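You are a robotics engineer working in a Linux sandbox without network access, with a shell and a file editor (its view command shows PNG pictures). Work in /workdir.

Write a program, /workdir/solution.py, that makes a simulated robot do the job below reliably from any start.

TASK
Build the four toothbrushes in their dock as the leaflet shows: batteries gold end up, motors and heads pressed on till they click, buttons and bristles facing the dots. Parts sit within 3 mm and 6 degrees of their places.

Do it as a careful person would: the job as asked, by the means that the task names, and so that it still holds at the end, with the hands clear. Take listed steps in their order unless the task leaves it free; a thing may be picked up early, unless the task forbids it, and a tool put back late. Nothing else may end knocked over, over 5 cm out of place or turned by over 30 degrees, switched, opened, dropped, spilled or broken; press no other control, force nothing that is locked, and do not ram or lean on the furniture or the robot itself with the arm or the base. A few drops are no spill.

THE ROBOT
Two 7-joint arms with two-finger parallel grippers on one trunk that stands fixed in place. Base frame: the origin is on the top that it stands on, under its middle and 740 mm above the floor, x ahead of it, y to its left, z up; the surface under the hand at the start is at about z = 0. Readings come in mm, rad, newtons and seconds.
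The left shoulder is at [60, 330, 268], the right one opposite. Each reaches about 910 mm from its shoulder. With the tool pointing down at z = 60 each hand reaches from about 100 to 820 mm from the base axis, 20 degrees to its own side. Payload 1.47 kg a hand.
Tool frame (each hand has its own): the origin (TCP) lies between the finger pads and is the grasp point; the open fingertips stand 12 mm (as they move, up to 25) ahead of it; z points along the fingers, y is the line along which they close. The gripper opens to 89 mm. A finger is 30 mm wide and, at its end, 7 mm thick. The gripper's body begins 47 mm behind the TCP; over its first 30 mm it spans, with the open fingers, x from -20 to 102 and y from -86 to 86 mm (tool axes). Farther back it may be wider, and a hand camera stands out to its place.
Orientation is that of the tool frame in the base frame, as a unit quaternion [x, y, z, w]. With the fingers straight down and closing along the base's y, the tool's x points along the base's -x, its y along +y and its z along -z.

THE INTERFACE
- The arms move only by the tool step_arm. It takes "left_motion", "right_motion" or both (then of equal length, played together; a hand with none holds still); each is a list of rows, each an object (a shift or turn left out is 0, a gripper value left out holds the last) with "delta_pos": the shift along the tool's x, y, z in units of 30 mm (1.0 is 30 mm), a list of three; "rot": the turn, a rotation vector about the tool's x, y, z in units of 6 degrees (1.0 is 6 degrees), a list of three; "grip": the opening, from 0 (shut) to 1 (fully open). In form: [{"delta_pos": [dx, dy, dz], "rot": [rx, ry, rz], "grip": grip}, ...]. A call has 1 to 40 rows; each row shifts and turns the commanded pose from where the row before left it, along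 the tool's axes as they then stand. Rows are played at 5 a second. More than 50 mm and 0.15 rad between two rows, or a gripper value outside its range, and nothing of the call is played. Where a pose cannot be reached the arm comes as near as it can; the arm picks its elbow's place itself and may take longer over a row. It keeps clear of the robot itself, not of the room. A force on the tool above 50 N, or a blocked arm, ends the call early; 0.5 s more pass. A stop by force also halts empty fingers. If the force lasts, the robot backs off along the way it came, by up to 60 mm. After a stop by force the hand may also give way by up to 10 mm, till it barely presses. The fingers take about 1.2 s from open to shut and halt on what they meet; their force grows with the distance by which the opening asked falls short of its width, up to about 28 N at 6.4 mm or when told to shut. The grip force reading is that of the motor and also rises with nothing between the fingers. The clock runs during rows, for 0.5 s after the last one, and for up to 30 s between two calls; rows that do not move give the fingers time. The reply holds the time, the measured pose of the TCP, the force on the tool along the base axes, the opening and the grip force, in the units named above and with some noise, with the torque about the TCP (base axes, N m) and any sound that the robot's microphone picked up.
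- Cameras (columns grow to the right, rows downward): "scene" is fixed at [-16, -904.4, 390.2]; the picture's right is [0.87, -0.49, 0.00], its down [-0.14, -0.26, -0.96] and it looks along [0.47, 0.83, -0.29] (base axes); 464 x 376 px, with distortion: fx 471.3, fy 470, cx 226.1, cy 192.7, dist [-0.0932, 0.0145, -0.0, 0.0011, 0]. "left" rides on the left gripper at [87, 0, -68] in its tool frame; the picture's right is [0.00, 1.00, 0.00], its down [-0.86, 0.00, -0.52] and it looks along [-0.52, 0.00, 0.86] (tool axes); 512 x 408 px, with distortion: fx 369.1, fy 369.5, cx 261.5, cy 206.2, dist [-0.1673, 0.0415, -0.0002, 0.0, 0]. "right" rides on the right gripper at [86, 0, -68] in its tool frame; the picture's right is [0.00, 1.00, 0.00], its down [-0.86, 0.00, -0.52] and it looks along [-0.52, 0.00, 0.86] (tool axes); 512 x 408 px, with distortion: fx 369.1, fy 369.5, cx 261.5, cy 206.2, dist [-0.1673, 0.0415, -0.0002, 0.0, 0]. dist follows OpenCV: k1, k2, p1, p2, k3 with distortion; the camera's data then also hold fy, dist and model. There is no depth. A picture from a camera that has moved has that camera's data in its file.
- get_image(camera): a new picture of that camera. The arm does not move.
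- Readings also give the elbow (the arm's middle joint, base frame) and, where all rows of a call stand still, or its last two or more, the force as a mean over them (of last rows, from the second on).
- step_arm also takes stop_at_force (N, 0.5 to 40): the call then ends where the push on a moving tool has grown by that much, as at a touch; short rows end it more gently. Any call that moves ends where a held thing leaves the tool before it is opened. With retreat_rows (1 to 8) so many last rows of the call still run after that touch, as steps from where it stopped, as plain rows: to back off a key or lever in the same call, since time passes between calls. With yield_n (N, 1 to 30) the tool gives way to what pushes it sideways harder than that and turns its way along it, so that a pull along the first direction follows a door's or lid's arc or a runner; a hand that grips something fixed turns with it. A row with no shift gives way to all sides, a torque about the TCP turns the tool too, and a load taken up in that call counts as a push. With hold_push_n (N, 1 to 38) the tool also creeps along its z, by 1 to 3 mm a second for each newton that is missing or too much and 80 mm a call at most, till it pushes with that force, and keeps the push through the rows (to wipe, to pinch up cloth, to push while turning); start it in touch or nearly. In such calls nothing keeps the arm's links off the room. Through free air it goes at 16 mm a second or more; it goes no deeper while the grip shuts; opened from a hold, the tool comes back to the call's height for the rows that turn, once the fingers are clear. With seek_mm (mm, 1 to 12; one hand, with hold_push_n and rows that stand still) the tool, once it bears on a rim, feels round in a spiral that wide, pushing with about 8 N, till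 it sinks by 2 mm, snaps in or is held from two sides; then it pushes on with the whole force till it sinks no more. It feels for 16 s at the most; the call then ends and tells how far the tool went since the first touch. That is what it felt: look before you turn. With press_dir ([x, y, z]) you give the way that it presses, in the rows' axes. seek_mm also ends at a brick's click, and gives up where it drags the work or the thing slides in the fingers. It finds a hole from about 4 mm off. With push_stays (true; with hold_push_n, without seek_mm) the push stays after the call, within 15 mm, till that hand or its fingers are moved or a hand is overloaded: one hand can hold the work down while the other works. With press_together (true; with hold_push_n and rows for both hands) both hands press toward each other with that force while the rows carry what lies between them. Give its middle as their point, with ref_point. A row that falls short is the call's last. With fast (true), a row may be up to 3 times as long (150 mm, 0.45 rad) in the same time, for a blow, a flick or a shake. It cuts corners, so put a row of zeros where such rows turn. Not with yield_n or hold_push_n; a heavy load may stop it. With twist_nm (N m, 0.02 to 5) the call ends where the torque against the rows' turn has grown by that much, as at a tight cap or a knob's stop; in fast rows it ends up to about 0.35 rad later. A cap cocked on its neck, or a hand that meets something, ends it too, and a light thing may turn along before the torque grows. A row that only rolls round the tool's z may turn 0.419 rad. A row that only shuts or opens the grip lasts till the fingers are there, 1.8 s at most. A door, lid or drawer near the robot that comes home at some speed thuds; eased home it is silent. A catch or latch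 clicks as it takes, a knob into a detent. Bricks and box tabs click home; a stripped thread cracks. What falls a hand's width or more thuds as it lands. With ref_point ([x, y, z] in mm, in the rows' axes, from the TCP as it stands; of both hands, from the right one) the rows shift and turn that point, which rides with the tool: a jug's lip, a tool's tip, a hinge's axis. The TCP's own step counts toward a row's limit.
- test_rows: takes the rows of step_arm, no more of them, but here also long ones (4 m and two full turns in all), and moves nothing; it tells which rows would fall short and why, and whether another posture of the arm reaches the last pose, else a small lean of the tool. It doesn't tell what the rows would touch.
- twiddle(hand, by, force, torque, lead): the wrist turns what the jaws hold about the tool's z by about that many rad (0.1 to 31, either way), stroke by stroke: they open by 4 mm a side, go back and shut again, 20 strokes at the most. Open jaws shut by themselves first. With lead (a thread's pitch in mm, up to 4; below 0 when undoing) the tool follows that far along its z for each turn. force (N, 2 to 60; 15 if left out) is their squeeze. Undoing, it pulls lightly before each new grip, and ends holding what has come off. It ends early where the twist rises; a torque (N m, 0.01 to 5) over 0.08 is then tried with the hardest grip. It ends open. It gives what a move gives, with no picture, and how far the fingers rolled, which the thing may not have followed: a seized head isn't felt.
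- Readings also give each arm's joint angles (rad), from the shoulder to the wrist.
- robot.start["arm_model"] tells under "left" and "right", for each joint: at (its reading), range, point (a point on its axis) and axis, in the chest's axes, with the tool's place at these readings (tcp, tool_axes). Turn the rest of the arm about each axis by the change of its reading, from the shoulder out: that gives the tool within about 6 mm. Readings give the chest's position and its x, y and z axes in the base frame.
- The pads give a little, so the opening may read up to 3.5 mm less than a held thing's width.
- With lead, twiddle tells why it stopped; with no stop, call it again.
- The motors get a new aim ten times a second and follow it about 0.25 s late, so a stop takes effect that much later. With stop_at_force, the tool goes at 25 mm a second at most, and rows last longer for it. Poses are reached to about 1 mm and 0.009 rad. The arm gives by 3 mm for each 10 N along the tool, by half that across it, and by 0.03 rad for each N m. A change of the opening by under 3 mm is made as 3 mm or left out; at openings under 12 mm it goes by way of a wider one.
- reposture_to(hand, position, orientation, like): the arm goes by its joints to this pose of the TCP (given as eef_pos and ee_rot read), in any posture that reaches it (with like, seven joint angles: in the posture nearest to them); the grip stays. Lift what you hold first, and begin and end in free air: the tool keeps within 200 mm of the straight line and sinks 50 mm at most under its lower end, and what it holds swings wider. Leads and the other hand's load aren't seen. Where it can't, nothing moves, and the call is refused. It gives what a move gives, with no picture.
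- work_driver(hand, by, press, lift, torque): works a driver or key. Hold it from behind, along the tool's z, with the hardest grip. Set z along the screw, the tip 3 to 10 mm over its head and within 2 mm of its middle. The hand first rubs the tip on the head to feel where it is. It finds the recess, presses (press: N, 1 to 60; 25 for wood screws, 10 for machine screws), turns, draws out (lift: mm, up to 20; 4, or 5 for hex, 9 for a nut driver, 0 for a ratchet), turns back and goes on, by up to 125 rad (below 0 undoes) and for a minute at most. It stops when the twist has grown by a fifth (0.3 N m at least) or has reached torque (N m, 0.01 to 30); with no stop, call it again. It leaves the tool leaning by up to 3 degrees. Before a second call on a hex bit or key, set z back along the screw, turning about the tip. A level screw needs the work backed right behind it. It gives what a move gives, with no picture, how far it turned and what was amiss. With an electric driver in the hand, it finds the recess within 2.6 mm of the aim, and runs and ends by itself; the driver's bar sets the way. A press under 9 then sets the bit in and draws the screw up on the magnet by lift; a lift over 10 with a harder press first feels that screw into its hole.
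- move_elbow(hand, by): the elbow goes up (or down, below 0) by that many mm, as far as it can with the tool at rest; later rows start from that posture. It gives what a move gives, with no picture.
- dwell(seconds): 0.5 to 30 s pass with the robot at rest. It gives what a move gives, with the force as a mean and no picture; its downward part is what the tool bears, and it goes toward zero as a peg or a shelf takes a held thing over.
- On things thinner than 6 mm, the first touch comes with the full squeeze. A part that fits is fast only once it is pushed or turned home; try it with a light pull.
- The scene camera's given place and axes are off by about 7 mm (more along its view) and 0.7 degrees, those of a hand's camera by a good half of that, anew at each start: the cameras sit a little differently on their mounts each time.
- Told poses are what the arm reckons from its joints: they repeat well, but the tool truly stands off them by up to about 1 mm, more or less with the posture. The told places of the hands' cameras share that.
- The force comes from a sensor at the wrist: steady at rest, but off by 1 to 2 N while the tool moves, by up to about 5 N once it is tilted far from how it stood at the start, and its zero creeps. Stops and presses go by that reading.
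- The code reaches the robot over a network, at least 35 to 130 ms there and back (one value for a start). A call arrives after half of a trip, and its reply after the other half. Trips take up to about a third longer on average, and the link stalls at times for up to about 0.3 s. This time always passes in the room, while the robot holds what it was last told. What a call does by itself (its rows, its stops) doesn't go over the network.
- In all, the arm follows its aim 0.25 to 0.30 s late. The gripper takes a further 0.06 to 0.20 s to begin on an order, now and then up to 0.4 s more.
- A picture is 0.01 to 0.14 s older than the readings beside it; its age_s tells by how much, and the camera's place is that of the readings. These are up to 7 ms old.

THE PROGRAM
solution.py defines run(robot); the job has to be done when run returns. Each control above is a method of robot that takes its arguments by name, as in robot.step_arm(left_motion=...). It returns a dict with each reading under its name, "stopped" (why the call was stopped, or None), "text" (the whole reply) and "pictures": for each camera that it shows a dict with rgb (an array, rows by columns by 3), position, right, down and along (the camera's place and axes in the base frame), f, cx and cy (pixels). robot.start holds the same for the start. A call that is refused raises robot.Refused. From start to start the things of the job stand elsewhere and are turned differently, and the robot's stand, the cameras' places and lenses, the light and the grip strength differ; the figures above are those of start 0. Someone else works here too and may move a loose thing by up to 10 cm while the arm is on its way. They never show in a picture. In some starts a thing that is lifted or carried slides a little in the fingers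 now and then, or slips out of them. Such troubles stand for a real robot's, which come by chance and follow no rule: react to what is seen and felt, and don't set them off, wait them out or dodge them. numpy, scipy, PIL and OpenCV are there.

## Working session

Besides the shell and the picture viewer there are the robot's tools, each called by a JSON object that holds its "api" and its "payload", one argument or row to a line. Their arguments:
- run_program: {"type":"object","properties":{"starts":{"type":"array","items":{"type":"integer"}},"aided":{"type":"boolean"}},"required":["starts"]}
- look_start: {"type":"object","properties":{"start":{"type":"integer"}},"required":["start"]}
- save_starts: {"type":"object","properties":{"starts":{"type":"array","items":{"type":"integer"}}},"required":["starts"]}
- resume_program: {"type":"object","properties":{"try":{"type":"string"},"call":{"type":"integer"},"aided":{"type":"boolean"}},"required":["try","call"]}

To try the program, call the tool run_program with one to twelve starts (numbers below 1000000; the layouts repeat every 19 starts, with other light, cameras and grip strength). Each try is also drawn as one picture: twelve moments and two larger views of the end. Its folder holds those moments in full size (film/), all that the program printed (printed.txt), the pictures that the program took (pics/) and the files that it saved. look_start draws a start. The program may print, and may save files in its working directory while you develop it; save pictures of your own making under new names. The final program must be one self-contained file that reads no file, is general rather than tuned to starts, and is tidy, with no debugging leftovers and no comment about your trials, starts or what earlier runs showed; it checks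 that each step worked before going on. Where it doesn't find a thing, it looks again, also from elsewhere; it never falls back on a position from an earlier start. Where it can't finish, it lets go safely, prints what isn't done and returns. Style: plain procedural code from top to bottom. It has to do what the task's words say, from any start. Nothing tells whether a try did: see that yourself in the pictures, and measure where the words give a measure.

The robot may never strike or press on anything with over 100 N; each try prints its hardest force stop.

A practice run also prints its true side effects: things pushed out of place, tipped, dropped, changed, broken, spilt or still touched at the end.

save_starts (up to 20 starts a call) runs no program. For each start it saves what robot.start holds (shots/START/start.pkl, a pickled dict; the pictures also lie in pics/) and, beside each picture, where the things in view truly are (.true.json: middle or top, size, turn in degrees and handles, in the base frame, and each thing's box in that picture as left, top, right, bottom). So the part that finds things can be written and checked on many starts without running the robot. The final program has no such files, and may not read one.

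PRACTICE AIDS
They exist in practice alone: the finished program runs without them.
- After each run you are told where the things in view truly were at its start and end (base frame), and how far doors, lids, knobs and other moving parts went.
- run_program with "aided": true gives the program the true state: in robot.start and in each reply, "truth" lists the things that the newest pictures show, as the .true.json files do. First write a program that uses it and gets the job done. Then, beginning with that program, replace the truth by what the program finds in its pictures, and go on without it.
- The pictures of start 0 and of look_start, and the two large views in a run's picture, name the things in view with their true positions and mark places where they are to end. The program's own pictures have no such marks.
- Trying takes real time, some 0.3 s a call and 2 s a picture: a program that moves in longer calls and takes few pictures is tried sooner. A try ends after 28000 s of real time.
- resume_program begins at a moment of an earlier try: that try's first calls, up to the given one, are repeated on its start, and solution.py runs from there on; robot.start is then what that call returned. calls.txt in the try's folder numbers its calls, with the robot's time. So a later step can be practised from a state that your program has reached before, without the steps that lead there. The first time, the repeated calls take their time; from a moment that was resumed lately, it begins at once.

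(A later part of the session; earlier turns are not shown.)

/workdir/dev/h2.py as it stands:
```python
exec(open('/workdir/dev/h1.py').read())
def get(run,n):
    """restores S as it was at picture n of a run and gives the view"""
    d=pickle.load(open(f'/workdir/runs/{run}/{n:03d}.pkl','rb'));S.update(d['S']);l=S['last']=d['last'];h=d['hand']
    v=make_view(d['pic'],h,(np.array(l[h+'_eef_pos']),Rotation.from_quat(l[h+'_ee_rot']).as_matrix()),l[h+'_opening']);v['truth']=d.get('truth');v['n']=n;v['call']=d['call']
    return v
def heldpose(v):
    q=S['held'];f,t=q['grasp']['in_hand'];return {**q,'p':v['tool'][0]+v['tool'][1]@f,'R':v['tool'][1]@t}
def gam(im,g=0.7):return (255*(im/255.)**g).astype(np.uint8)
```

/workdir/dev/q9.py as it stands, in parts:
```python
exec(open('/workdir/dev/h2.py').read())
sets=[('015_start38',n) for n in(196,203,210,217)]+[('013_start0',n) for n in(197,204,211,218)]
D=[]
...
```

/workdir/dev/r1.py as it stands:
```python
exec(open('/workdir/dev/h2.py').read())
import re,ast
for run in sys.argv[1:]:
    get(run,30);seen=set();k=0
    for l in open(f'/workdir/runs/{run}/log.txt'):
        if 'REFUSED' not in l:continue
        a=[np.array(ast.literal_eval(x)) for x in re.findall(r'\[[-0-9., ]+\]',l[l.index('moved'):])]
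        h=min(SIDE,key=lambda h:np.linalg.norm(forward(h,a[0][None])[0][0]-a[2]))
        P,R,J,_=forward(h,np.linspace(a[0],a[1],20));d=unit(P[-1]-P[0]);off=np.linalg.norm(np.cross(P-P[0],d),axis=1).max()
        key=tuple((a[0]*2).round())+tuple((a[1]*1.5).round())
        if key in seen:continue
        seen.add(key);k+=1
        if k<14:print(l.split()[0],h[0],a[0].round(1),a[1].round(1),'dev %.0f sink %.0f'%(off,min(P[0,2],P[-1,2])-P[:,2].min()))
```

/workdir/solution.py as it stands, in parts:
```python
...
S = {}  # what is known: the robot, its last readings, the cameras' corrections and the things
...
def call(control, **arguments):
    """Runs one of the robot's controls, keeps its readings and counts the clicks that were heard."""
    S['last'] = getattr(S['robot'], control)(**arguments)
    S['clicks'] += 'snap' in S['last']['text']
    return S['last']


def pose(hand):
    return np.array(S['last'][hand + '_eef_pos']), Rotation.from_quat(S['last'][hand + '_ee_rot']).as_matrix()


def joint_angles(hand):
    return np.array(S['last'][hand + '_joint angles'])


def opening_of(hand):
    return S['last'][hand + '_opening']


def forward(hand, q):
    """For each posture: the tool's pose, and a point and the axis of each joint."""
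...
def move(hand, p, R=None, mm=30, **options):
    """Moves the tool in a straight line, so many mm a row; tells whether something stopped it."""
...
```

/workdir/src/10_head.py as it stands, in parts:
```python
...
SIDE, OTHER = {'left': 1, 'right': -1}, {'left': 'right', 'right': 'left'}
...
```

```bash
cd /workdir && grep -h REFUSED runs/016_start*/log.txt | sed -e 's/^\[[0-9|]*\] *//' | cut -c1-125 | sort | uniq -c | sort -rn | head; ls runs/016_start41 | grep -v pkl; grep -n -m6 -B3 REFUSED runs/016_start41/log.txt | cut -c1-330; export OMP_NUM_THREADS=1 OPENBLAS_NUM_THREADS=1; python3 dev/r1.py 016_start41 016_start42 016_start45 016_start49 016_start40 016_start50
```

```text
      8 REFUSED reposture_to it found no way there; nothing moved [1.45, -0.57, -0.56, 1.96, 2.31, -0.94, -0.4] [1.36, -0.41, -0.37, 
      6 REFUSED reposture_to it found no way there; nothing moved [1.4, -0.43, -0.42, 1.81, 1.69, -0.27, -0.68] [1.31, -0.36, -0.28, 
      5 REFUSED reposture_to it found no way there; nothing moved [1.5, -0.64, -0.46, 2.13, 1.61, -0.32, -1.42] [1.05, -0.43, -0.23, 
      5 REFUSED reposture_to it found no way there; nothing moved [1.5, -0.64, -0.46, 2.13, 1.61, -0.32, -1.42] [1.02, -0.46, -0.23, 
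      5 REFUSED reposture_to it found no way there; nothing moved [1.5, -0.64, -0.46, 2.13, 1.61, -0.32, -1.42] [1.01, -0.48, -0.23, 
      5 REFUSED reposture_to it found no way there; nothing moved [1.5, -0.64, -0.46, 2.13, 1.61, -0.32, -1.42] [1.0, -0.51, -0.23, 2
      5 REFUSED reposture_to it found no way there; nothing moved [1.5, -0.64, -0.46, 2.13, 1.61, -0.32, -1.42] [0.6, -0.22, -0.0, 2.
      5 REFUSED reposture_to it found no way there; nothing moved [1.5, -0.64, -0.46, 2.13, 1.61, -0.32, -1.42] [0.52, -0.33, -0.0, 2
      5 REFUSED reposture_to it found no way there; nothing moved [1.45, -0.57, -0.56, 1.96, 2.31, -0.94, -0.4] [1.36, -0.4, -0.37, 2
      5 REFUSED reposture_to it found no way there; nothing moved [1.45, -0.57, -0.56, 1.96, 2.31, -0.94, -0.4] [1.35, -0.46, -0.37, 
calls.txt
film
film.png
log.txt
pics
printed.txt
solution.py
159-[533|93]   shows blue motor (view) -> 0.49 
160-[541|93]  pick blue motor -> (right,True) in_hand [29.   0.  40.1] axis [-49.2  -0.  -29.3] cost 9.7 R(yaw -165.3 pitch 30.0) op 24.5
161-[541|93]  > insert right blue motor
162:[543|93]   REFUSED reposture_to it found no way there; nothing moved [0.09, -0.03, 0.68, 2.08, 2.13, -0.29, -2.35] [0.6, -0.01, 0.34, 2.12, 1.25, 0.06, -1.98] [534.9, -44.0, 310.2] [468.29, 125.82, 341.59]
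163:[543|93]   REFUSED reposture_to it found no way there; nothing moved [0.09, -0.03, 0.68, 2.08, 2.13, -0.29, -2.35] [0.87, 0.01, 0.23, 2.15, 0.43, 0.42, -1.65] [534.9, -44.0, 310.2] [314.74, 192.89, 270.88]
164:[543|93]   REFUSED reposture_to it found no way there; nothing moved [0.09, -0.03, 0.68, 2.08, 2.13, -0.29, -2.35] [1.14, 0.03, 0.12, 2.18, -0.39, 0.78, -1.33] [534.9, -44.0, 310.2] [258.19, 133.34, 194.07]
165:[543|93]   REFUSED reposture_to it found no way there; nothing moved [0.09, -0.03, 0.68, 2.08, 2.13, -0.29, -2.35] [1.4, 0.05, 0.01, 2.21, -1.22, 1.13, -1.01] [534.9, -44.0, 310.2] [309.29, 109.95, 240.0]
166:[543|93]   REFUSED reposture_to it found no way there; nothing moved [0.09, -0.03, 0.68, 2.08, 2.13, -0.29, -2.35] [0.42, -0.03, 0.51, 2.1, 1.3, 0.08, -2.03] [534.9, -44.0, 310.2] [468.91, 126.38, 355.13]
167:[543|93]   REFUSED reposture_to it found no way there; nothing moved [0.09, -0.03, 0.68, 2.08, 2.13, -0.29, -2.35] [0.75, -0.02, 0.35, 2.13, 0.47, 0.44, -1.72] [534.9, -44.0, 310.2] [313.47, 196.43, 294.29]
[543|93] r [ 0.1 -0.   0.7  2.1  2.1 -0.3 -2.4] [ 0.6 -0.   0.3  2.1  1.2  0.1 -2. ] dev 26 sink 0
[543|93] r [ 0.1 -0.   0.7  2.1  2.1 -0.3 -2.4] [ 0.9  0.   0.2  2.2  0.4  0.4 -1.6] dev 86 sink 0
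[543|93] r [ 0.1 -0.   0.7  2.1  2.1 -0.3 -2.4] [ 1.1  0.   0.1  2.2 -0.4  0.8 -1.3] dev 145 sink 0
[543|93] r [ 0.1 -0.   0.7  2.1  2.1 -0.3 -2.4] [ 1.4  0.   0.   2.2 -1.2  1.1 -1. ] dev 130 sink 49
[543|93] r [ 0.1 -0.   0.7  2.1  2.1 -0.3 -2.4] [ 0.8 -0.   0.4  2.1  0.5  0.4 -1.7] dev 86 sink 0
[543|93] r [ 0.1 -0.   0.7  2.1  2.1 -0.3 -2.4] [ 1.1 -0.   0.2  2.1 -0.3  0.8 -1.5] dev 141 sink 0
[544|93] r [ 0.2 -0.   0.6  1.9  2.6 -0.4 -2.9] [ 0.4 -0.   0.4  1.9  1.8 -0.  -2.6] dev 18 sink 0
[544|93] r [ 0.2 -0.   0.6  1.9  2.6 -0.4 -2.9] [ 0.6 -0.   0.3  2.   1.1  0.3 -2.2] dev 68 sink 0
[544|93] r [ 0.2 -0.   0.6  1.9  2.6 -0.4 -2.9] [ 0.9 -0.1  0.2  2.   0.4  0.6 -1.9] dev 130 sink 0
[544|93] r [ 0.2 -0.   0.6  1.9  2.6 -0.4 -2.9] [ 1.2 -0.1  0.1  2.  -0.4  0.9 -1.6] dev 177 sink 0
[544|93] r [ 0.2 -0.   0.6  1.9  2.6 -0.4 -2.9] [ 1.4 -0.1  0.   2.1 -1.1  1.2 -1.2] dev 158 sink 56
[545|93] r [ 0.2 -0.   0.5  1.8  2.8 -0.5 -3.1] [ 0.4 -0.   0.4  1.8  2.  -0.1 -2.7] dev 20 sink 0
[545|93] r [ 0.2 -0.   0.5  1.8  2.8 -0.5 -3.1] [ 0.6 -0.1  0.3  1.9  1.2  0.2 -2.4] dev 74 sink 0
[741|123] r [ 0.3  0.  -0.2  1.7 -2.8 -1.  -0.7] [ 0.2  0.1  0.   1.7 -2.  -0.2 -1.2] dev 35 sink 0
[741|123] r [ 0.3  0.  -0.2  1.7 -2.8 -1.  -0.7] [ 0.   0.2  0.2  1.6 -1.3  0.6 -1.6] dev 131 sink 0
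[741|123] r [ 0.3  0.  -0.2  1.7 -2.8 -1.  -0.7] [-0.1  0.2  0.4  1.6 -0.5  1.5 -2.1] dev 275 sink 0
[741|123] r [ 0.3  0.  -0.2  1.7 -2.8 -1.  -0.7] [-0.2  0.3  0.6  1.5  0.3  2.3 -2.6] dev 202 sink 69
[743|123] r [ 0.1  0.1  0.1  1.5 -2.2 -0.2 -1. ] [ 0.   0.2  0.2  1.5 -1.2  0.6 -1.6] dev 56 sink 0
[743|123] r [ 0.1  0.1  0.1  1.5 -2.2 -0.2 -1. ] [-0.1  0.3  0.4  1.5 -0.5  1.5 -2.1] dev 155 sink 0
[743|123] r [ 0.1  0.1  0.1  1.5 -2.2 -0.2 -1. ] [-0.2  0.3  0.6  1.4  0.3  2.4 -2.6] dev 220 sink 69
[743|123] r [ 0.1  0.1  0.1  1.5 -2.2 -0.2 -1. ] [-0.   0.2  0.3  1.4 -0.9  1.1 -1.7] dev 110 sink 0
[743|123] r [ 0.1  0.1  0.1  1.5 -2.2 -0.2 -1. ] [-0.1  0.3  0.4  1.4 -0.3  1.8 -2.1] dev 182 sink 0
[743|123] r [ 0.1  0.1  0.1  1.5 -2.2 -0.2 -1. ] [-0.2  0.4  0.6  1.3  0.4  2.5 -2.5] dev 216 sink 79
[743|123] r [ 0.1  0.1  0.1  1.5 -2.2 -0.2 -1. ] [-0.3  0.2  0.5  1.7  0.4  2.1 -2.6] dev 248 sink 55
[743|123] r [ 0.1  0.1  0.1  1.5 -2.2 -0.2 -1. ] [-0.3  0.2  0.6  1.7  0.4  2.2 -2.5] dev 247 sink 63
[743|123] r [ 0.1  0.1  0.1  1.5 -2.2 -0.2 -1. ] [-0.3  0.2  0.6  1.5  0.5  2.4 -2.4] dev 243 sink 82
[697|110] r [ 0.3 -0.  -0.2  2.  -2.8 -0.7  2.5] [ 0.8 -0.3 -0.1  2.4 -2.   0.2  0.7] dev 28 sink 0
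[697|110] r [ 0.3 -0.  -0.2  2.  -2.8 -0.7  2.5] [ 1.3 -0.5  0.   2.8 -1.3  1.  -1.1] dev 158 sink 0
[698|110] r [ 0.3 -0.  -0.2  1.9 -2.9 -0.8  2.6] [ 0.6 -0.2 -0.1  2.2 -2.3 -0.2  1.3] dev 16 sink 0
[698|110] r [ 0.3 -0.  -0.2  1.9 -2.9 -0.8  2.6] [ 1.  -0.4 -0.1  2.5 -1.8  0.5  0.1] dev 53 sink 0
[698|110] r [ 0.3 -0.  -0.2  1.9 -2.9 -0.8  2.6] [ 1.3 -0.6  0.   2.7 -1.2  1.1 -1.2] dev 179 sink 0
[700|110] r [ 0.6 -0.2 -0.1  2.1 -2.4 -0.2  1.4] [ 1.  -0.5 -0.   2.4 -1.7  0.5  0. ] dev 26 sink 0
[700|110] r [ 0.6 -0.2 -0.1  2.1 -2.4 -0.2  1.4] [ 1.3 -0.7  0.   2.7 -1.1  1.1 -1.3] dev 82 sink 0
[700|110] r [ 0.6 -0.2 -0.1  2.1 -2.4 -0.2  1.4] [ 1.  -0.5 -0.   2.3 -1.7  0.5 -0. ] dev 23 sink 0
[701|110] r [ 0.4 -0.2  0.1  2.  -2.4 -0.3  1.4] [ 0.8 -0.5  0.1  2.2 -1.7  0.5 -0. ] dev 26 sink 0
[701|110] r [ 0.4 -0.2  0.1  2.  -2.4 -0.3  1.4] [ 1.3 -0.7  0.   2.4 -1.   1.3 -1.6] dev 125 sink 0
[702|110] r [ 0.1 -0.2  0.3  1.9 -2.5 -0.4  1.6] [ 0.7 -0.5  0.2  2.1 -1.7  0.5 -0. ] dev 33 sink 0
[702|110] r [ 0.1 -0.2  0.3  1.9 -2.5 -0.4  1.6] [ 1.3 -0.7  0.   2.4 -1.   1.3 -1.6] dev 157 sink 0
[702|110] r [ 0.1 -0.2  0.3  1.9 -2.5 -0.4  1.6] [ 0.7 -0.3  0.2  2.2 -1.8  0.4  0.3] dev 33 sink 0
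[981|158] r [ 1.  -0.5 -0.3  2.6  1.9 -0.4  0.2] [ 1.1 -0.4 -0.2  2.5  1.2  0.1 -0.5] dev 29 sink 0
[981|158] r [ 1.  -0.5 -0.3  2.6  1.9 -0.4  0.2] [ 1.1 -0.3 -0.1  2.4  0.4  0.5 -1.1] dev 93 sink 0
[981|158] r [ 1.  -0.5 -0.3  2.6  1.9 -0.4  0.2] [ 1.2 -0.2  0.   2.2 -0.3  1.  -1.8] dev 141 sink 0
[981|158] r [ 1.  -0.5 -0.3  2.6  1.9 -0.4  0.2] [ 1.2 -0.2  0.   2.2 -0.3  1.  -1.8] dev 141 sink 0
[982|158] r [ 1.  -0.5 -0.3  2.6  1.9 -0.4  0.2] [ 1.1 -0.3 -0.1  2.3  0.5  0.6 -1.2] dev 99 sink 0
[983|158] r [ 1.2 -0.6 -0.4  2.5  2.1 -0.5 -0. ] [ 1.2 -0.4 -0.3  2.3  1.3  0.  -0.6] dev 39 sink 0
[984|158] r [ 1.3 -0.6 -0.5  2.3  2.2 -0.7 -0.2] [ 1.2 -0.5 -0.3  2.2  1.4 -0.  -0.7] dev 44 sink 0
[984|158] r [ 1.3 -0.6 -0.5  2.3  2.2 -0.7 -0.2] [ 1.2 -0.3 -0.2  2.1  0.6  0.6 -1.3] dev 145 sink 0
[984|158] r [ 1.3 -0.6 -0.5  2.3  2.2 -0.7 -0.2] [ 1.2 -0.2  0.   2.  -0.2  1.3 -1.9] dev 217 sink 0
[985|158] r [ 1.3 -0.6 -0.5  2.2  2.2 -0.8 -0.2] [ 1.3 -0.5 -0.3  2.1  1.4 -0.  -0.8] dev 48 sink 0
[985|158] r [ 1.3 -0.6 -0.5  2.2  2.2 -0.8 -0.2] [ 1.2 -0.3 -0.2  2.   0.6  0.7 -1.4] dev 161 sink 0
[985|158] r [ 1.3 -0.6 -0.5  2.2  2.2 -0.8 -0.2] [ 1.2 -0.2  0.   1.9 -0.2  1.4 -1.9] dev 247 sink 0
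[986|158] r [ 1.4 -0.6 -0.5  2.1  2.3 -0.8 -0.3] [ 1.3 -0.4 -0.4  2.   1.4 -0.1 -0.9] dev 53 sink 0
[524|84] r [-0.2 -0.  -0.1  2.4 -2.4 -0.6  1.6] [ 0.7 -0.1 -0.1  2.5 -1.8  0.2  0.4] dev 38 sink 0
[524|84] r [-0.2 -0.  -0.1  2.4 -2.4 -0.6  1.6] [ 1.5 -0.2  0.   2.6 -1.2  1.1 -0.8] dev 143 sink 0
[525|84] r [-0.2 -0.1 -0.1  2.3 -2.5 -0.7  1.7] [ 1.  -0.2 -0.   2.5 -1.6  0.5  0. ] dev 71 sink 0
[526|84] r [-0.2 -0.1 -0.1  2.2 -2.6 -0.8  1.9] [ 0.4 -0.2 -0.   2.3 -2.1 -0.1  0.9] dev 20 sink 0
[526|84] r [-0.2 -0.1 -0.1  2.2 -2.6 -0.8  1.9] [ 1.  -0.2 -0.   2.4 -1.6  0.5 -0. ] dev 74 sink 0
[526|84] r [-0.2 -0.1 -0.1  2.2 -2.6 -0.8  1.9] [ 1.5 -0.3  0.   2.6 -1.2  1.2 -1. ] dev 176 sink 0
[528|84] r [ 0.3 -0.2  0.   2.2 -2.2 -0.2  1. ] [ 1.  -0.3 -0.   2.4 -1.6  0.5 -0. ] dev 27 sink 0
[528|84] r [ 0.3 -0.2  0.   2.2 -2.2 -0.2  1. ] [ 1.5 -0.4  0.   2.5 -1.1  1.2 -1.1] dev 99 sink 0
[529|84] r [ 0.  -0.2  0.3  2.2 -2.2 -0.3  1.1] [ 0.8 -0.4  0.2  2.3 -1.6  0.5 -0.1] dev 27 sink 0
[529|84] r [ 0.  -0.2  0.3  2.2 -2.2 -0.3  1.1] [ 1.5 -0.4  0.   2.4 -1.1  1.4 -1.2] dev 123 sink 0
[530|84] r [-0.2 -0.3  0.6  2.1 -2.3 -0.4  1.3] [ 0.4 -0.3  0.4  2.2 -1.9  0.2  0.4] dev 13 sink 0
[530|84] r [-0.2 -0.3  0.6  2.1 -2.3 -0.4  1.3] [ 0.9 -0.4  0.2  2.2 -1.5  0.8 -0.4] dev 56 sink 0
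[530|84] r [-0.2 -0.3  0.6  2.1 -2.3 -0.4  1.3] [ 1.5 -0.5  0.   2.3 -1.   1.4 -1.3] dev 154 sink 0
[820|128] r [ 0.6 -0.1 -0.   2.2  1.9 -0.4 -2.1] [ 0.8 -0.2  0.   2.3  1.1  0.  -1.8] dev 25 sink 0
[820|128] r [ 0.6 -0.1 -0.   2.2  1.9 -0.4 -2.1] [ 1.  -0.2  0.   2.4  0.3  0.4 -1.6] dev 87 sink 0
[820|128] r [ 0.6 -0.1 -0.   2.2  1.9 -0.4 -2.1] [ 1.2 -0.3  0.   2.5 -0.5  0.7 -1.3] dev 152 sink 0
[820|128] r [ 0.6 -0.1 -0.   2.2  1.9 -0.4 -2.1] [ 1.3 -0.4  0.   2.6 -1.3  1.1 -1. ] dev 156 sink 41
[820|128] r [ 0.6 -0.1 -0.   2.2  1.9 -0.4 -2.1] [ 1.  -0.3 -0.   2.4  0.4  0.4 -1.6] dev 88 sink 0
[820|128] r [ 0.6 -0.1 -0.   2.2  1.9 -0.4 -2.1] [ 1.2 -0.4  0.   2.5 -0.4  0.7 -1.4] dev 151 sink 0
[821|128] r [ 0.7 -0.1 -0.1  2.   2.2 -0.4 -2.4] [ 0.9 -0.2 -0.1  2.2  1.4 -0.  -2.2] dev 27 sink 0
[821|128] r [ 0.7 -0.1 -0.1  2.   2.2 -0.4 -2.4] [ 1.  -0.3 -0.   2.3  0.6  0.4 -1.9] dev 96 sink 0
[821|128] r [ 0.7 -0.1 -0.1  2.   2.2 -0.4 -2.4] [ 1.2 -0.4 -0.   2.4 -0.3  0.8 -1.6] dev 169 sink 0
[821|128] r [ 0.7 -0.1 -0.1  2.   2.2 -0.4 -2.4] [ 1.3 -0.5  0.   2.5 -1.1  1.2 -1.3] dev 177 sink 47
[822|128] r [ 0.8 -0.1 -0.3  1.9  2.5 -0.5 -2.7] [ 0.9 -0.2 -0.2  2.   1.6 -0.  -2.4] dev 29 sink 0
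[822|128] r [ 0.8 -0.1 -0.3  1.9  2.5 -0.5 -2.7] [ 1.1 -0.3 -0.1  2.2  0.7  0.4 -2.1] dev 104 sink 0
[822|128] r [ 0.8 -0.1 -0.3  1.9  2.5 -0.5 -2.7] [ 1.2 -0.4 -0.   2.3 -0.2  0.8 -1.7] dev 185 sink 0
```

```bash
cd /workdir && export OMP_NUM_THREADS=1 OPENBLAS_NUM_THREADS=1; sed -n 540,546p runs/016_start41/calls.txt | cut -c1-200; cat > dev/mk2.py <<'EOF'
exec(open('/workdir/dev/h2.py').read())
v=get('016_start41',93)
src='''

MODEL=%r
CHEST=%r
def run(robot):
    S.update(robot=robot, last=robot.start, model=MODEL, chest=np.array(CHEST),held=None,clicks=0)
    np.set_printoptions(precision=2,suppress=True,linewidth=200)
    L=open('log.txt','w')
    def go(q,like=True):
        q=np.array(q,float);p,R,_,_=forward('right',q[None])
        try:
            call('reposture_to',hand='right',position=p[0].tolist(),orientation=Rotation.from_matrix(R[0]).as_quat().tolist(),**({'like':q.tolist()} if like else {}))
            print('ok ',q,'got',joint_angles('right'),p[0].round(),R[0][:,2],file=L,flush=True);return True
        except robot.Refused as e:print('REF',q,p[0].round(),R[0][:,2],file=L,flush=True)
    q0=joint_angles('right');print(q0,opening_of('right'),file=L)
    g=np.array([0.6,-0.01,0.34,2.12,1.25,0.06,-1.98]);g2=np.array([1.4,0.05,0.01,2.21,-1.22,1.13,-1.01])
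    def series():
        go(g)
        go(q0)
        go(g,False)
        go(q0)
        for s in (0.25,0.5,0.75,1):go(q0+s*(g-q0))
        go(q0)
        for d in (0.2,0.4,0.8):go(q0+[0,0,0,0,0,d,0])
        go(q0)
        for d in (-0.4,-0.9):go(q0+[0,0,0,0,d,0,0])
        go(q0)
        go(q0+[0.5,0,0,0,0,0,0])
        go(q0)
    series()
    print('by rows',file=L)
    for q in np.linspace(q0,g2,9)[1:]:
        p,R,_,_=forward('right',q[None]);move('right',p[0],R[0]);print(q,joint_angles('right'),pose('right')[0]-p[0],file=L,flush=True)
    for q in np.linspace(g2,q0,5)[1:]:go(q)
    print('open',file=L)
    call('step_arm',right_motion=[{'grip':1}])
    series()
'''%(S['model'],S['chest'].tolist())
open('/workdir/dev/e2.py','w').write(src)
EOF
python3 dev/mk2.py && cat src/[1-8]*.py dev/e2.py > solution.py && python3 -m py_compile solution.py && echo ok
```

```text
540 831.7 s step_arm
541 833.4 s step_arm
542 835.2 s step_arm
543 837.0 s reposture_to
544 839.6 s step_arm
545 841.3 s step_arm
546 843.7 s step_arm
ok
```

{"api": "resume_program", "payload": {
  "try": "016_start41",
  "call": 543,
  "aided": true
}}

```text
start 41: the program ran to its end; ended at 898 s after 49 calls; force stops 0; side effects: none; picture: runs/019_start41/film.png
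truly, at the start (base frame, mm): blue brush handle middle [451.0, 418.0, 51.0], turned -166.0 degrees; toothbrush battery middle [199.0, 210.0, 25.0], turned -94.0 degrees; yellow name ring middle [239.0, -322.0, 17.0], turned -178.0 degrees; pink brush handle middle [410.0, 34.0, 51.0], turned 1.0 degrees; toothbrush battery middle [308.0, 423.0, 37.0], turned 75.0 degrees; green name ring middle [327.0, -384.0, 17.0], turned -4.0 degrees; orange brush handle middle [497.0, 286.0, 51.0], turned 178.0 degrees; toothbrush battery middle [309.0, 362.0, 37.0], turned 97.0 degrees; purple name ring middle [314.0, -224.0, 17.0], turned 77.0 degrees; teal brush handle middle [353.0, 310.0, 51.0], turned 167.0 degrees; toothbrush battery middle [303.0, 231.0, 37.0], turned 62.0 degrees; red name ring middle [236.0, -100.0, 17.0], turned -54.0 degrees; blue brush motor middle [452.0, -124.0, 25.0], turned -177.0 degrees; blue brush head middle [360.0, -294.0, 50.0], turned -90.0 degrees; pink brush motor middle [466.0, -266.0, 25.0], turned 118.0 degrees; pink brush head middle [360.0, -170.0, 50.0], turned -90.0 degrees
truly, at the end (base frame, mm): blue brush handle middle [330.0, 110.0, 59.0], turned -167.0 degrees; toothbrush battery middle [330.0, 109.0, 87.0], turned -98.0 degrees; yellow name ring middle [239.0, -322.0, 17.0], turned -178.0 degrees; pink brush handle middle [330.0, 49.0, 59.0], turned 1.0 degrees; toothbrush battery middle [330.0, -70.0, 87.0], turned 82.0 degrees; green name ring middle [327.0, -384.0, 17.0], turned -4.0 degrees; orange brush handle middle [329.0, -10.0, 59.0], turned 179.0 degrees; toothbrush battery middle [329.0, -10.0, 87.0], turned 103.0 degrees; purple name ring middle [314.0, -224.0, 17.0], turned 77.0 degrees; teal brush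 handle middle [329.0, -70.0, 59.0], turned 169.0 degrees; toothbrush battery middle [330.0, 50.0, 87.0], turned 54.0 degrees; red name ring middle [236.0, -100.0, 17.0], turned -54.0 degrees; blue brush motor middle [530.0, 146.0, 12.0], turned 174.0 degrees; blue brush head middle [360.0, -294.0, 50.0], turned -90.0 degrees; pink brush motor middle [463.0, -266.0, 24.0], turned 177.0 degrees; pink brush head middle [360.0, -170.0, 50.0], turned -90.0 degrees
```

```bash
cd /workdir && cut -c1-190 runs/019_start41/log.txt
```

```text
[ 0.09 -0.03  0.68  2.08  2.13 -0.29 -2.35] 24.5
REF [ 0.6  -0.01  0.34  2.12  1.25  0.06 -1.98] [465. 128. 340.] [ 0.45  0.72 -0.53]
ok  [ 0.09 -0.03  0.68  2.08  2.13 -0.29 -2.35] got [ 0.09 -0.03  0.68  2.07  2.13 -0.29 -2.35] [534. -43. 310.] [ 0.74  0.36 -0.57]
REF [ 0.6  -0.01  0.34  2.12  1.25  0.06 -1.98] [465. 128. 340.] [ 0.45  0.72 -0.53]
ok  [ 0.09 -0.03  0.68  2.08  2.13 -0.29 -2.35] got [ 0.09 -0.03  0.68  2.07  2.13 -0.29 -2.36] [534. -43. 310.] [ 0.74  0.36 -0.57]
ok  [ 0.21 -0.03  0.59  2.09  1.91 -0.2  -2.26] got [ 0.09 -0.02  0.72  2.07  1.98 -0.2  -2.33] [534.  -2. 327.] [ 0.72  0.47 -0.52]
ok  [ 0.34 -0.02  0.51  2.1   1.69 -0.11 -2.16] got [ 0.13 -0.03  0.72  2.09  1.74 -0.11 -2.2 ] [522.  43. 338.] [ 0.66  0.57 -0.49]
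ok  [ 0.47 -0.02  0.42  2.11  1.47 -0.03 -2.07] got [ 0.15 -0.02  0.74  2.1   1.5  -0.02 -2.1 ] [499.  87. 343.] [ 0.57  0.66 -0.5 ]
ok  [ 0.6  -0.01  0.34  2.12  1.25  0.06 -1.98] got [ 0.18 -0.01  0.76  2.12  1.25  0.07 -1.98] [465. 128. 340.] [ 0.45  0.72 -0.53]
REF [ 0.09 -0.03  0.68  2.08  2.13 -0.29 -2.35] [534. -43. 310.] [ 0.74  0.36 -0.57]
ok  [ 0.09 -0.03  0.68  2.08  2.13 -0.09 -2.35] got [ 0.08 -0.04  0.69  2.08  2.11 -0.09 -2.33] [531.   7. 319.] [ 0.68  0.53 -0.5 ]
ok  [ 0.09 -0.03  0.68  2.08  2.13  0.11 -2.35] got [ 0.08 -0.03  0.69  2.07  2.13  0.11 -2.35] [520.  55. 335.] [ 0.6   0.69 -0.41]
ok  [ 0.09 -0.03  0.68  2.08  2.13  0.51 -2.35] got [ 0.09 -0.03  0.67  2.08  2.13  0.52 -2.36] [476. 135. 382.] [ 0.36  0.92 -0.18]
REF [ 0.09 -0.03  0.68  2.08  2.13 -0.29 -2.35] [534. -43. 310.] [ 0.74  0.36 -0.57]
REF [ 0.09 -0.03  0.68  2.08  1.73 -0.29 -2.35] [565. -40. 357.] [ 0.8   0.36 -0.47]
REF [ 0.09 -0.03  0.68  2.08  1.23 -0.29 -2.35] [583. -12. 420.] [ 0.84  0.42 -0.35]
REF [ 0.09 -0.03  0.68  2.08  2.13 -0.29 -2.35] [534. -43. 310.] [ 0.74  0.36 -0.57]
REF [ 0.59 -0.03  0.68  2.08  2.13 -0.29 -2.35] [339. 149. 310.] [ 0.48  0.67 -0.57]
REF [ 0.09 -0.03  0.68  2.08  2.13 -0.29 -2.35] [534. -43. 310.] [ 0.74  0.36 -0.57]
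by rows
[ 0.25 -0.02  0.59  2.09  1.71 -0.11 -2.18] [ 0.13 -0.03  0.71  2.1   1.68 -0.11 -2.15] [-0.68  0.07 -0.23]
[ 0.41 -0.01  0.51  2.11  1.29  0.07 -2.01] [ 0.17 -0.01  0.75  2.11  1.31  0.07 -2.02] [-0.44 -0.27 -0.16]
[ 0.58 -0.    0.43  2.13  0.87  0.24 -1.85] [ 0.21 -0.    0.79  2.12  0.86  0.26 -1.84] [ 0.1  -0.57  0.06]
[ 0.74  0.01  0.34  2.14  0.45  0.42 -1.68] [ 0.26  0.01  0.83  2.14  0.44  0.42 -1.67] [ 0.87 -0.24  0.35]
[ 0.91  0.02  0.26  2.16  0.03  0.6  -1.51] [ 0.32  0.03  0.86  2.16  0.    0.59 -1.49] [-1.03  0.74 -0.32]
[ 1.07  0.03  0.18  2.18 -0.38  0.78 -1.34] [ 0.38  0.05  0.87  2.17 -0.42  0.79 -1.32] [0.87 0.18 0.72]
[ 1.24  0.04  0.09  2.19 -0.8   0.95 -1.18] [ 0.46  0.06  0.88  2.2  -0.85  0.97 -1.16] [-0.25 -0.64 -0.89]
[ 1.4   0.05  0.01  2.21 -1.22  1.13 -1.01] [ 0.54  0.09  0.89  2.2  -1.26  1.19 -0.99] [-0.37  0.49  0.83]
ok  [ 1.07  0.03  0.18  2.18 -0.38  0.78 -1.34] got [ 0.95  0.03  0.3   2.17 -0.39  0.78 -1.35] [261. 133. 194.] [ 0.3   0.1  -0.95]
ok  [ 0.74  0.01  0.34  2.14  0.45  0.42 -1.68] got [ 0.84  0.01  0.25  2.14  0.46  0.42 -1.69] [319. 192. 274.] [ 0.1   0.58 -0.81]
ok  [ 0.41 -0.01  0.51  2.11  1.29  0.07 -2.01] got [ 0.75 -0.01  0.18  2.11  1.27  0.06 -2.  ] [472. 123. 344.] [ 0.46  0.72 -0.52]
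REF [ 0.09 -0.03  0.68  2.08  2.13 -0.29 -2.35] [534. -43. 310.] [ 0.74  0.36 -0.57]
open
ok  [ 0.6  -0.01  0.34  2.12  1.25  0.06 -1.98] got [ 0.76 -0.01  0.19  2.12  1.25  0.06 -1.98] [465. 128. 340.] [ 0.45  0.72 -0.53]
ok  [ 0.09 -0.03  0.68  2.08  2.13 -0.29 -2.35] got [ 0.53 -0.03  0.25  2.1   2.02 -0.3  -2.25] [534. -43. 310.] [ 0.74  0.36 -0.57]
ok  [ 0.6  -0.01  0.34  2.12  1.25  0.06 -1.98] got [ 0.6  -0.01  0.34  2.12  1.27  0.05 -1.99] [465. 128. 340.] [ 0.45  0.72 -0.53]
ok  [ 0.09 -0.03  0.68  2.08  2.13 -0.29 -2.35] got [ 0.4  -0.03  0.38  2.1   2.04 -0.29 -2.26] [534. -43. 310.] [ 0.74  0.36 -0.57]
ok  [ 0.21 -0.03  0.59  2.09  1.91 -0.2  -2.26] got [ 0.34 -0.03  0.47  2.11  1.81 -0.21 -2.15] [534.  -2. 327.] [ 0.72  0.47 -0.52]
ok  [ 0.34 -0.02  0.51  2.1   1.69 -0.11 -2.16] got [ 0.35 -0.02  0.5   2.1   1.65 -0.11 -2.12] [522.  43. 338.] [ 0.66  0.57 -0.49]
ok  [ 0.47 -0.02  0.42  2.11  1.47 -0.03 -2.07] got [ 0.37 -0.02  0.52  2.11  1.46 -0.02 -2.06] [499.  87. 343.] [ 0.57  0.66 -0.5 ]
ok  [ 0.6  -0.01  0.34  2.12  1.25  0.06 -1.98] got [ 0.39 -0.01  0.55  2.12  1.26  0.07 -1.99] [465. 128. 340.] [ 0.45  0.72 -0.53]
ok  [ 0.09 -0.03  0.68  2.08  2.13 -0.29 -2.35] got [ 0.35 -0.03  0.42  2.1   2.04 -0.29 -2.25] [534. -43. 310.] [ 0.74  0.36 -0.57]
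ok  [ 0.09 -0.03  0.68  2.08  2.13 -0.09 -2.35] got [ 0.33 -0.03  0.44  2.07  2.15 -0.1  -2.38] [531.   7. 319.] [ 0.68  0.53 -0.5 ]
ok  [ 0.09 -0.03  0.68  2.08  2.13  0.11 -2.35] got [ 0.33 -0.03  0.44  2.07  2.13  0.1  -2.37] [520.  55. 335.] [ 0.6   0.69 -0.41]
ok  [ 0.09 -0.03  0.68  2.08  2.13  0.51 -2.35] got [ 0.34 -0.03  0.43  2.08  2.12  0.51 -2.35] [476. 135. 382.] [ 0.36  0.92 -0.18]
ok  [ 0.09 -0.03  0.68  2.08  2.13 -0.29 -2.35] got [ 0.31 -0.03  0.46  2.08  2.11 -0.29 -2.34] [534. -43. 310.] [ 0.74  0.36 -0.57]
ok  [ 0.09 -0.03  0.68  2.08  1.73 -0.29 -2.35] got [ 0.29 -0.03  0.48  2.09  1.67 -0.29 -2.29] [565. -40. 357.] [ 0.8   0.36 -0.47]
ok  [ 0.09 -0.03  0.68  2.08  1.23 -0.29 -2.35] got [ 0.3  -0.03  0.47  2.07  1.24 -0.29 -2.37] [583. -12. 420.] [ 0.84  0.42 -0.35]
ok  [ 0.09 -0.03  0.68  2.08  2.13 -0.29 -2.35] got [ 0.32 -0.03  0.45  2.1   2.04 -0.29 -2.26] [534. -43. 310.] [ 0.74  0.36 -0.57]
ok  [ 0.59 -0.03  0.68  2.08  2.13 -0.29 -2.35] got [ 0.61 -0.04  0.66  2.09  2.1  -0.28 -2.32] [339. 149. 310.] [ 0.48  0.67 -0.57]
ok  [ 0.09 -0.03  0.68  2.08  2.13 -0.29 -2.35] got [ 0.38 -0.03  0.39  2.09  2.07 -0.29 -2.3 ] [534. -43. 310.] [ 0.74  0.36 -0.57]
```

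```bash
cd /workdir && export OMP_NUM_THREADS=1 OPENBLAS_NUM_THREADS=1; cat > dev/r2.py <<'EOF'
exec(open('/workdir/dev/h2.py').read())
import re,ast
get('016_start41',93)
def tip(h,a,b):
    R=forward(h,np.linspace(a,b,12))[1];return np.degrees(np.arccos(np.clip(R[:,2]@R[0,2],-1,1)))
cur=None
for l in open('/workdir/runs/019_start41/log.txt'):
    if l.startswith('open'):break
    A=[np.array(x.split(),float) for x in re.findall(r'\[([-0-9. ]+)\]',l)]
    if not A:continue
    if l[0]=='[':cur=A[0] if len(A)==1 else A[1];continue
    t=tip('right',cur,A[0]);print(l[:3],'%.0f max %.0f'%(t[-1],t.max()),end=' | ')
    if l[:2]=='ok':cur=A[1]
print()
for run in ('016_start41','016_start42','016_start45','016_start49','016_start40','016_start50','015_start38'):
    get(run,30);T=[]
    for l in open(f'/workdir/runs/{run}/log.txt'):
        if 'REFUSED' not in l:continue
        a=[np.array(ast.literal_eval(x)) for x in re.findall(r'\[[-0-9., ]+\]',l[l.index('moved'):])]
        h=min(SIDE,key=lambda h:np.linalg.norm(forward(h,a[0][None])[0][0]-a[2]))
        T.append((round(tip(h,a[0],a[1]).max()),l.split()[0]))
    print(run,len(T),sorted(T)[:6])
EOF
python3 dev/r2.py; grep -E "TROUBLE|REFUSED" runs/016_start40/log.txt runs/016_start50/log.txt | cut -c1-260 | head -20
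```

```text
REF 15 max 15 | ok  0 max 0 | REF 15 max 15 | ok  1 max 1 | ok  5 max 5 | ok  4 max 4 | ok  4 max 4 | ok  4 max 4 | REF 14 max 14 | ok  20 max 20 | ok  7 max 7 | ok  14 max 14 | REF 29 max 29 | REF 42 max 42 | REF 65 max 65 | REF 29 max 29 | REF 29 max 29 | REF 29 max 29 | ok  45 max 45 | ok  40 max 40 | ok  26 max 26 | REF 15 max 15 | 
016_start41 139 [(10, '[549|93]'), (11, '[549|93]'), (11, '[549|93]'), (12, '[549|93]'), (13, '[549|93]'), (14, '[549|93]')]
016_start42 343 [(11, '[743|123]'), (11, '[743|123]'), (12, '[743|123]'), (13, '[743|123]'), (13, '[743|123]'), (13, '[743|123]')]
016_start45 439 [(9, '[1130|158]'), (11, '[1130|158]'), (11, '[1130|158]'), (12, '[1130|158]'), (13, '[1130|158]'), (13, '[1130|158]')]
016_start49 464 [(4, '[990|159]'), (4, '[990|159]'), (5, '[990|159]'), (5, '[990|159]'), (6, '[990|159]'), (6, '[990|159]')]
016_start40 35 [(26, '[1175|162]'), (27, '[1046|145]'), (27, '[1047|145]'), (27, '[1176|162]'), (27, '[1199|165]'), (27, '[1200|165]')]
016_start50 89 [(16, '[820|128]'), (16, '[820|128]'), (16, '[825|128]'), (17, '[820|128]'), (17, '[825|128]'), (17, '[825|128]')]
015_start38 19 [(5, '[1283|191]'), (5, '[1283|191]'), (12, '[1214|181]'), (12, '[1214|181]'), (36, '[649|106]'), (36, '[649|106]')]
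runs/016_start40/log.txt:[524|84]   REFUSED reposture_to it found no way there; nothing moved [-0.16, -0.05, -0.13, 2.39, -2.38, -0.64, 1.57] [0.68, -0.11, -0.06, 2.49, -1.8, 0.25, 0.38] [431.4, -288.9, 170.1] [451.97, -38.33, 183.47]
runs/016_start40/log.txt:[524|84]   REFUSED reposture_to it found no way there; nothing moved [-0.16, -0.05, -0.13, 2.39, -2.38, -0.64, 1.57] [1.51, -0.17, 0.01, 2.59, -1.23, 1.14, -0.81] [431.4, -288.9, 170.1] [261.06, 9.88, 189.08]
runs/016_start40/log.txt:[525|84]   REFUSED reposture_to it found no way there; nothing moved [-0.16, -0.1, -0.1, 2.31, -2.48, -0.72, 1.74] [0.4, -0.14, -0.06, 2.4, -2.06, -0.09, 0.87] [431.6, -287.9, 205.3] [483.0, -89.63, 220.55]
runs/016_start40/log.txt:[525|84]   REFUSED reposture_to it found no way there; nothing moved [-0.16, -0.1, -0.1, 2.31, -2.48, -0.72, 1.74] [0.96, -0.18, -0.03, 2.49, -1.63, 0.53, 0.01] [431.6, -287.9, 205.3] [402.18, 27.14, 222.59]
runs/016_start40/log.txt:[525|84]   REFUSED reposture_to it found no way there; nothing moved [-0.16, -0.1, -0.1, 2.31, -2.48, -0.72, 1.74] [1.51, -0.21, 0.01, 2.59, -1.21, 1.16, -0.86] [431.6, -287.9, 205.3] [261.06, 9.88, 205.0]
runs/016_start40/log.txt:[526|84]   REFUSED reposture_to it found no way there; nothing moved [-0.17, -0.14, -0.07, 2.23, -2.56, -0.81, 1.86] [0.39, -0.19, -0.04, 2.34, -2.09, -0.14, 0.92] [431.7, -288.0, 240.7] [488.53, -71.82, 271.57]
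runs/016_start40/log.txt:[526|84]   REFUSED reposture_to it found no way there; nothing moved [-0.17, -0.14, -0.07, 2.23, -2.56, -0.81, 1.86] [0.96, -0.24, -0.02, 2.45, -1.63, 0.54, -0.02] [431.7, -288.0, 240.7] [406.48, 43.28, 277.12]
runs/016_start40/log.txt:[526|84]   REFUSED reposture_to it found no way there; nothing moved [-0.17, -0.14, -0.07, 2.23, -2.56, -0.81, 1.86] [1.52, -0.29, 0.01, 2.56, -1.16, 1.21, -0.96] [431.7, -288.0, 240.7] [261.06, 9.88, 240.0]
runs/016_start40/log.txt:[528|84]   REFUSED reposture_to it found no way there; nothing moved [0.32, -0.22, 0.05, 2.24, -2.19, -0.19, 1.04] [0.96, -0.29, -0.0, 2.39, -1.62, 0.54, -0.05] [490.8, -53.1, 321.4] [408.99, 57.98, 332.36]
runs/016_start40/log.txt:[528|84]   REFUSED reposture_to it found no way there; nothing moved [0.32, -0.22, 0.05, 2.24, -2.19, -0.19, 1.04] [1.52, -0.36, 0.02, 2.52, -1.12, 1.25, -1.06] [490.8, -53.1, 321.4] [261.06, 9.88, 275.0]
runs/016_start40/log.txt:[528|84]   REFUSED reposture_to it found no way there; nothing moved [0.32, -0.22, 0.05, 2.24, -2.19, -0.19, 1.04] [0.92, -0.31, 0.04, 2.36, -1.64, 0.55, -0.05] [490.8, -53.1, 321.4] [412.61, 62.62, 366.01]
runs/016_start40/log.txt:[528|84]   REFUSED reposture_to it found no way there; nothing moved [0.32, -0.22, 0.05, 2.24, -2.19, -0.19, 1.04] [1.52, -0.4, 0.03, 2.47, -1.09, 1.3, -1.15] [490.8, -53.1, 321.4] [261.06, 9.88, 310.0]
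runs/016_start40/log.txt:[529|84]   REFUSED reposture_to it found no way there; nothing moved [0.02, -0.25, 0.32, 2.18, -2.22, -0.29, 1.12] [0.77, -0.35, 0.18, 2.3, -1.64, 0.53, -0.06] [491.6, -54.3, 345.0] [415.36, 69.78, 417.31]
runs/016_start40/log.txt:[529|84]   REFUSED reposture_to it found no way there; nothing moved [0.02, -0.25, 0.32, 2.18, -2.22, -0.29, 1.12] [1.51, -0.44, 0.04, 2.41, -1.06, 1.35, -1.23] [491.6, -54.3, 345.0] [261.06, 9.88, 345.0]
runs/016_start40/log.txt:[530|84]   REFUSED reposture_to it found no way there; nothing moved [-0.24, -0.28, 0.55, 2.06, -2.33, -0.42, 1.29] [0.35, -0.34, 0.38, 2.15, -1.9, 0.19, 0.42] [491.0, -54.0, 379.6] [447.27, 69.33, 469.04]
runs/016_start40/log.txt:[530|84]   REFUSED reposture_to it found no way there; nothing moved [-0.24, -0.28, 0.55, 2.06, -2.33, -0.42, 1.29] [0.93, -0.4, 0.21, 2.25, -1.47, 0.79, -0.44] [491.0, -54.0, 379.6] [370.24, 77.69, 471.58]
runs/016_start40/log.txt:[530|84]   REFUSED reposture_to it found no way there; nothing moved [-0.24, -0.28, 0.55, 2.06, -2.33, -0.42, 1.29] [1.51, -0.46, 0.05, 2.34, -1.04, 1.39, -1.31] [491.0, -54.0, 379.6] [261.06, 9.88, 380.0]
runs/016_start40/log.txt:[1046|145]   REFUSED reposture_to it found no way there; nothing moved [-1.07, -1.14, 0.3, 2.63, 0.3, 1.84, 0.13] [-1.51, -1.55, 0.62, 2.58, 0.41, 2.02, 1.6] [195.4, -377.0, 275.4] [192.85, -369.49, 275.0]
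runs/016_start40/log.txt:[1047|145]   REFUSED reposture_to it found no way there; nothing moved [-1.07, -1.1, 0.27, 2.52, 0.27, 1.91, 0.14] [-1.56, -1.48, 0.57, 2.47, 0.35, 2.06, 1.57] [195.4, -377.5, 309.6] [192.85, -369.49, 310.0]
runs/016_start40/log.txt:[1050|145]   TROUBLE pick there is no way to grip the green ring
```

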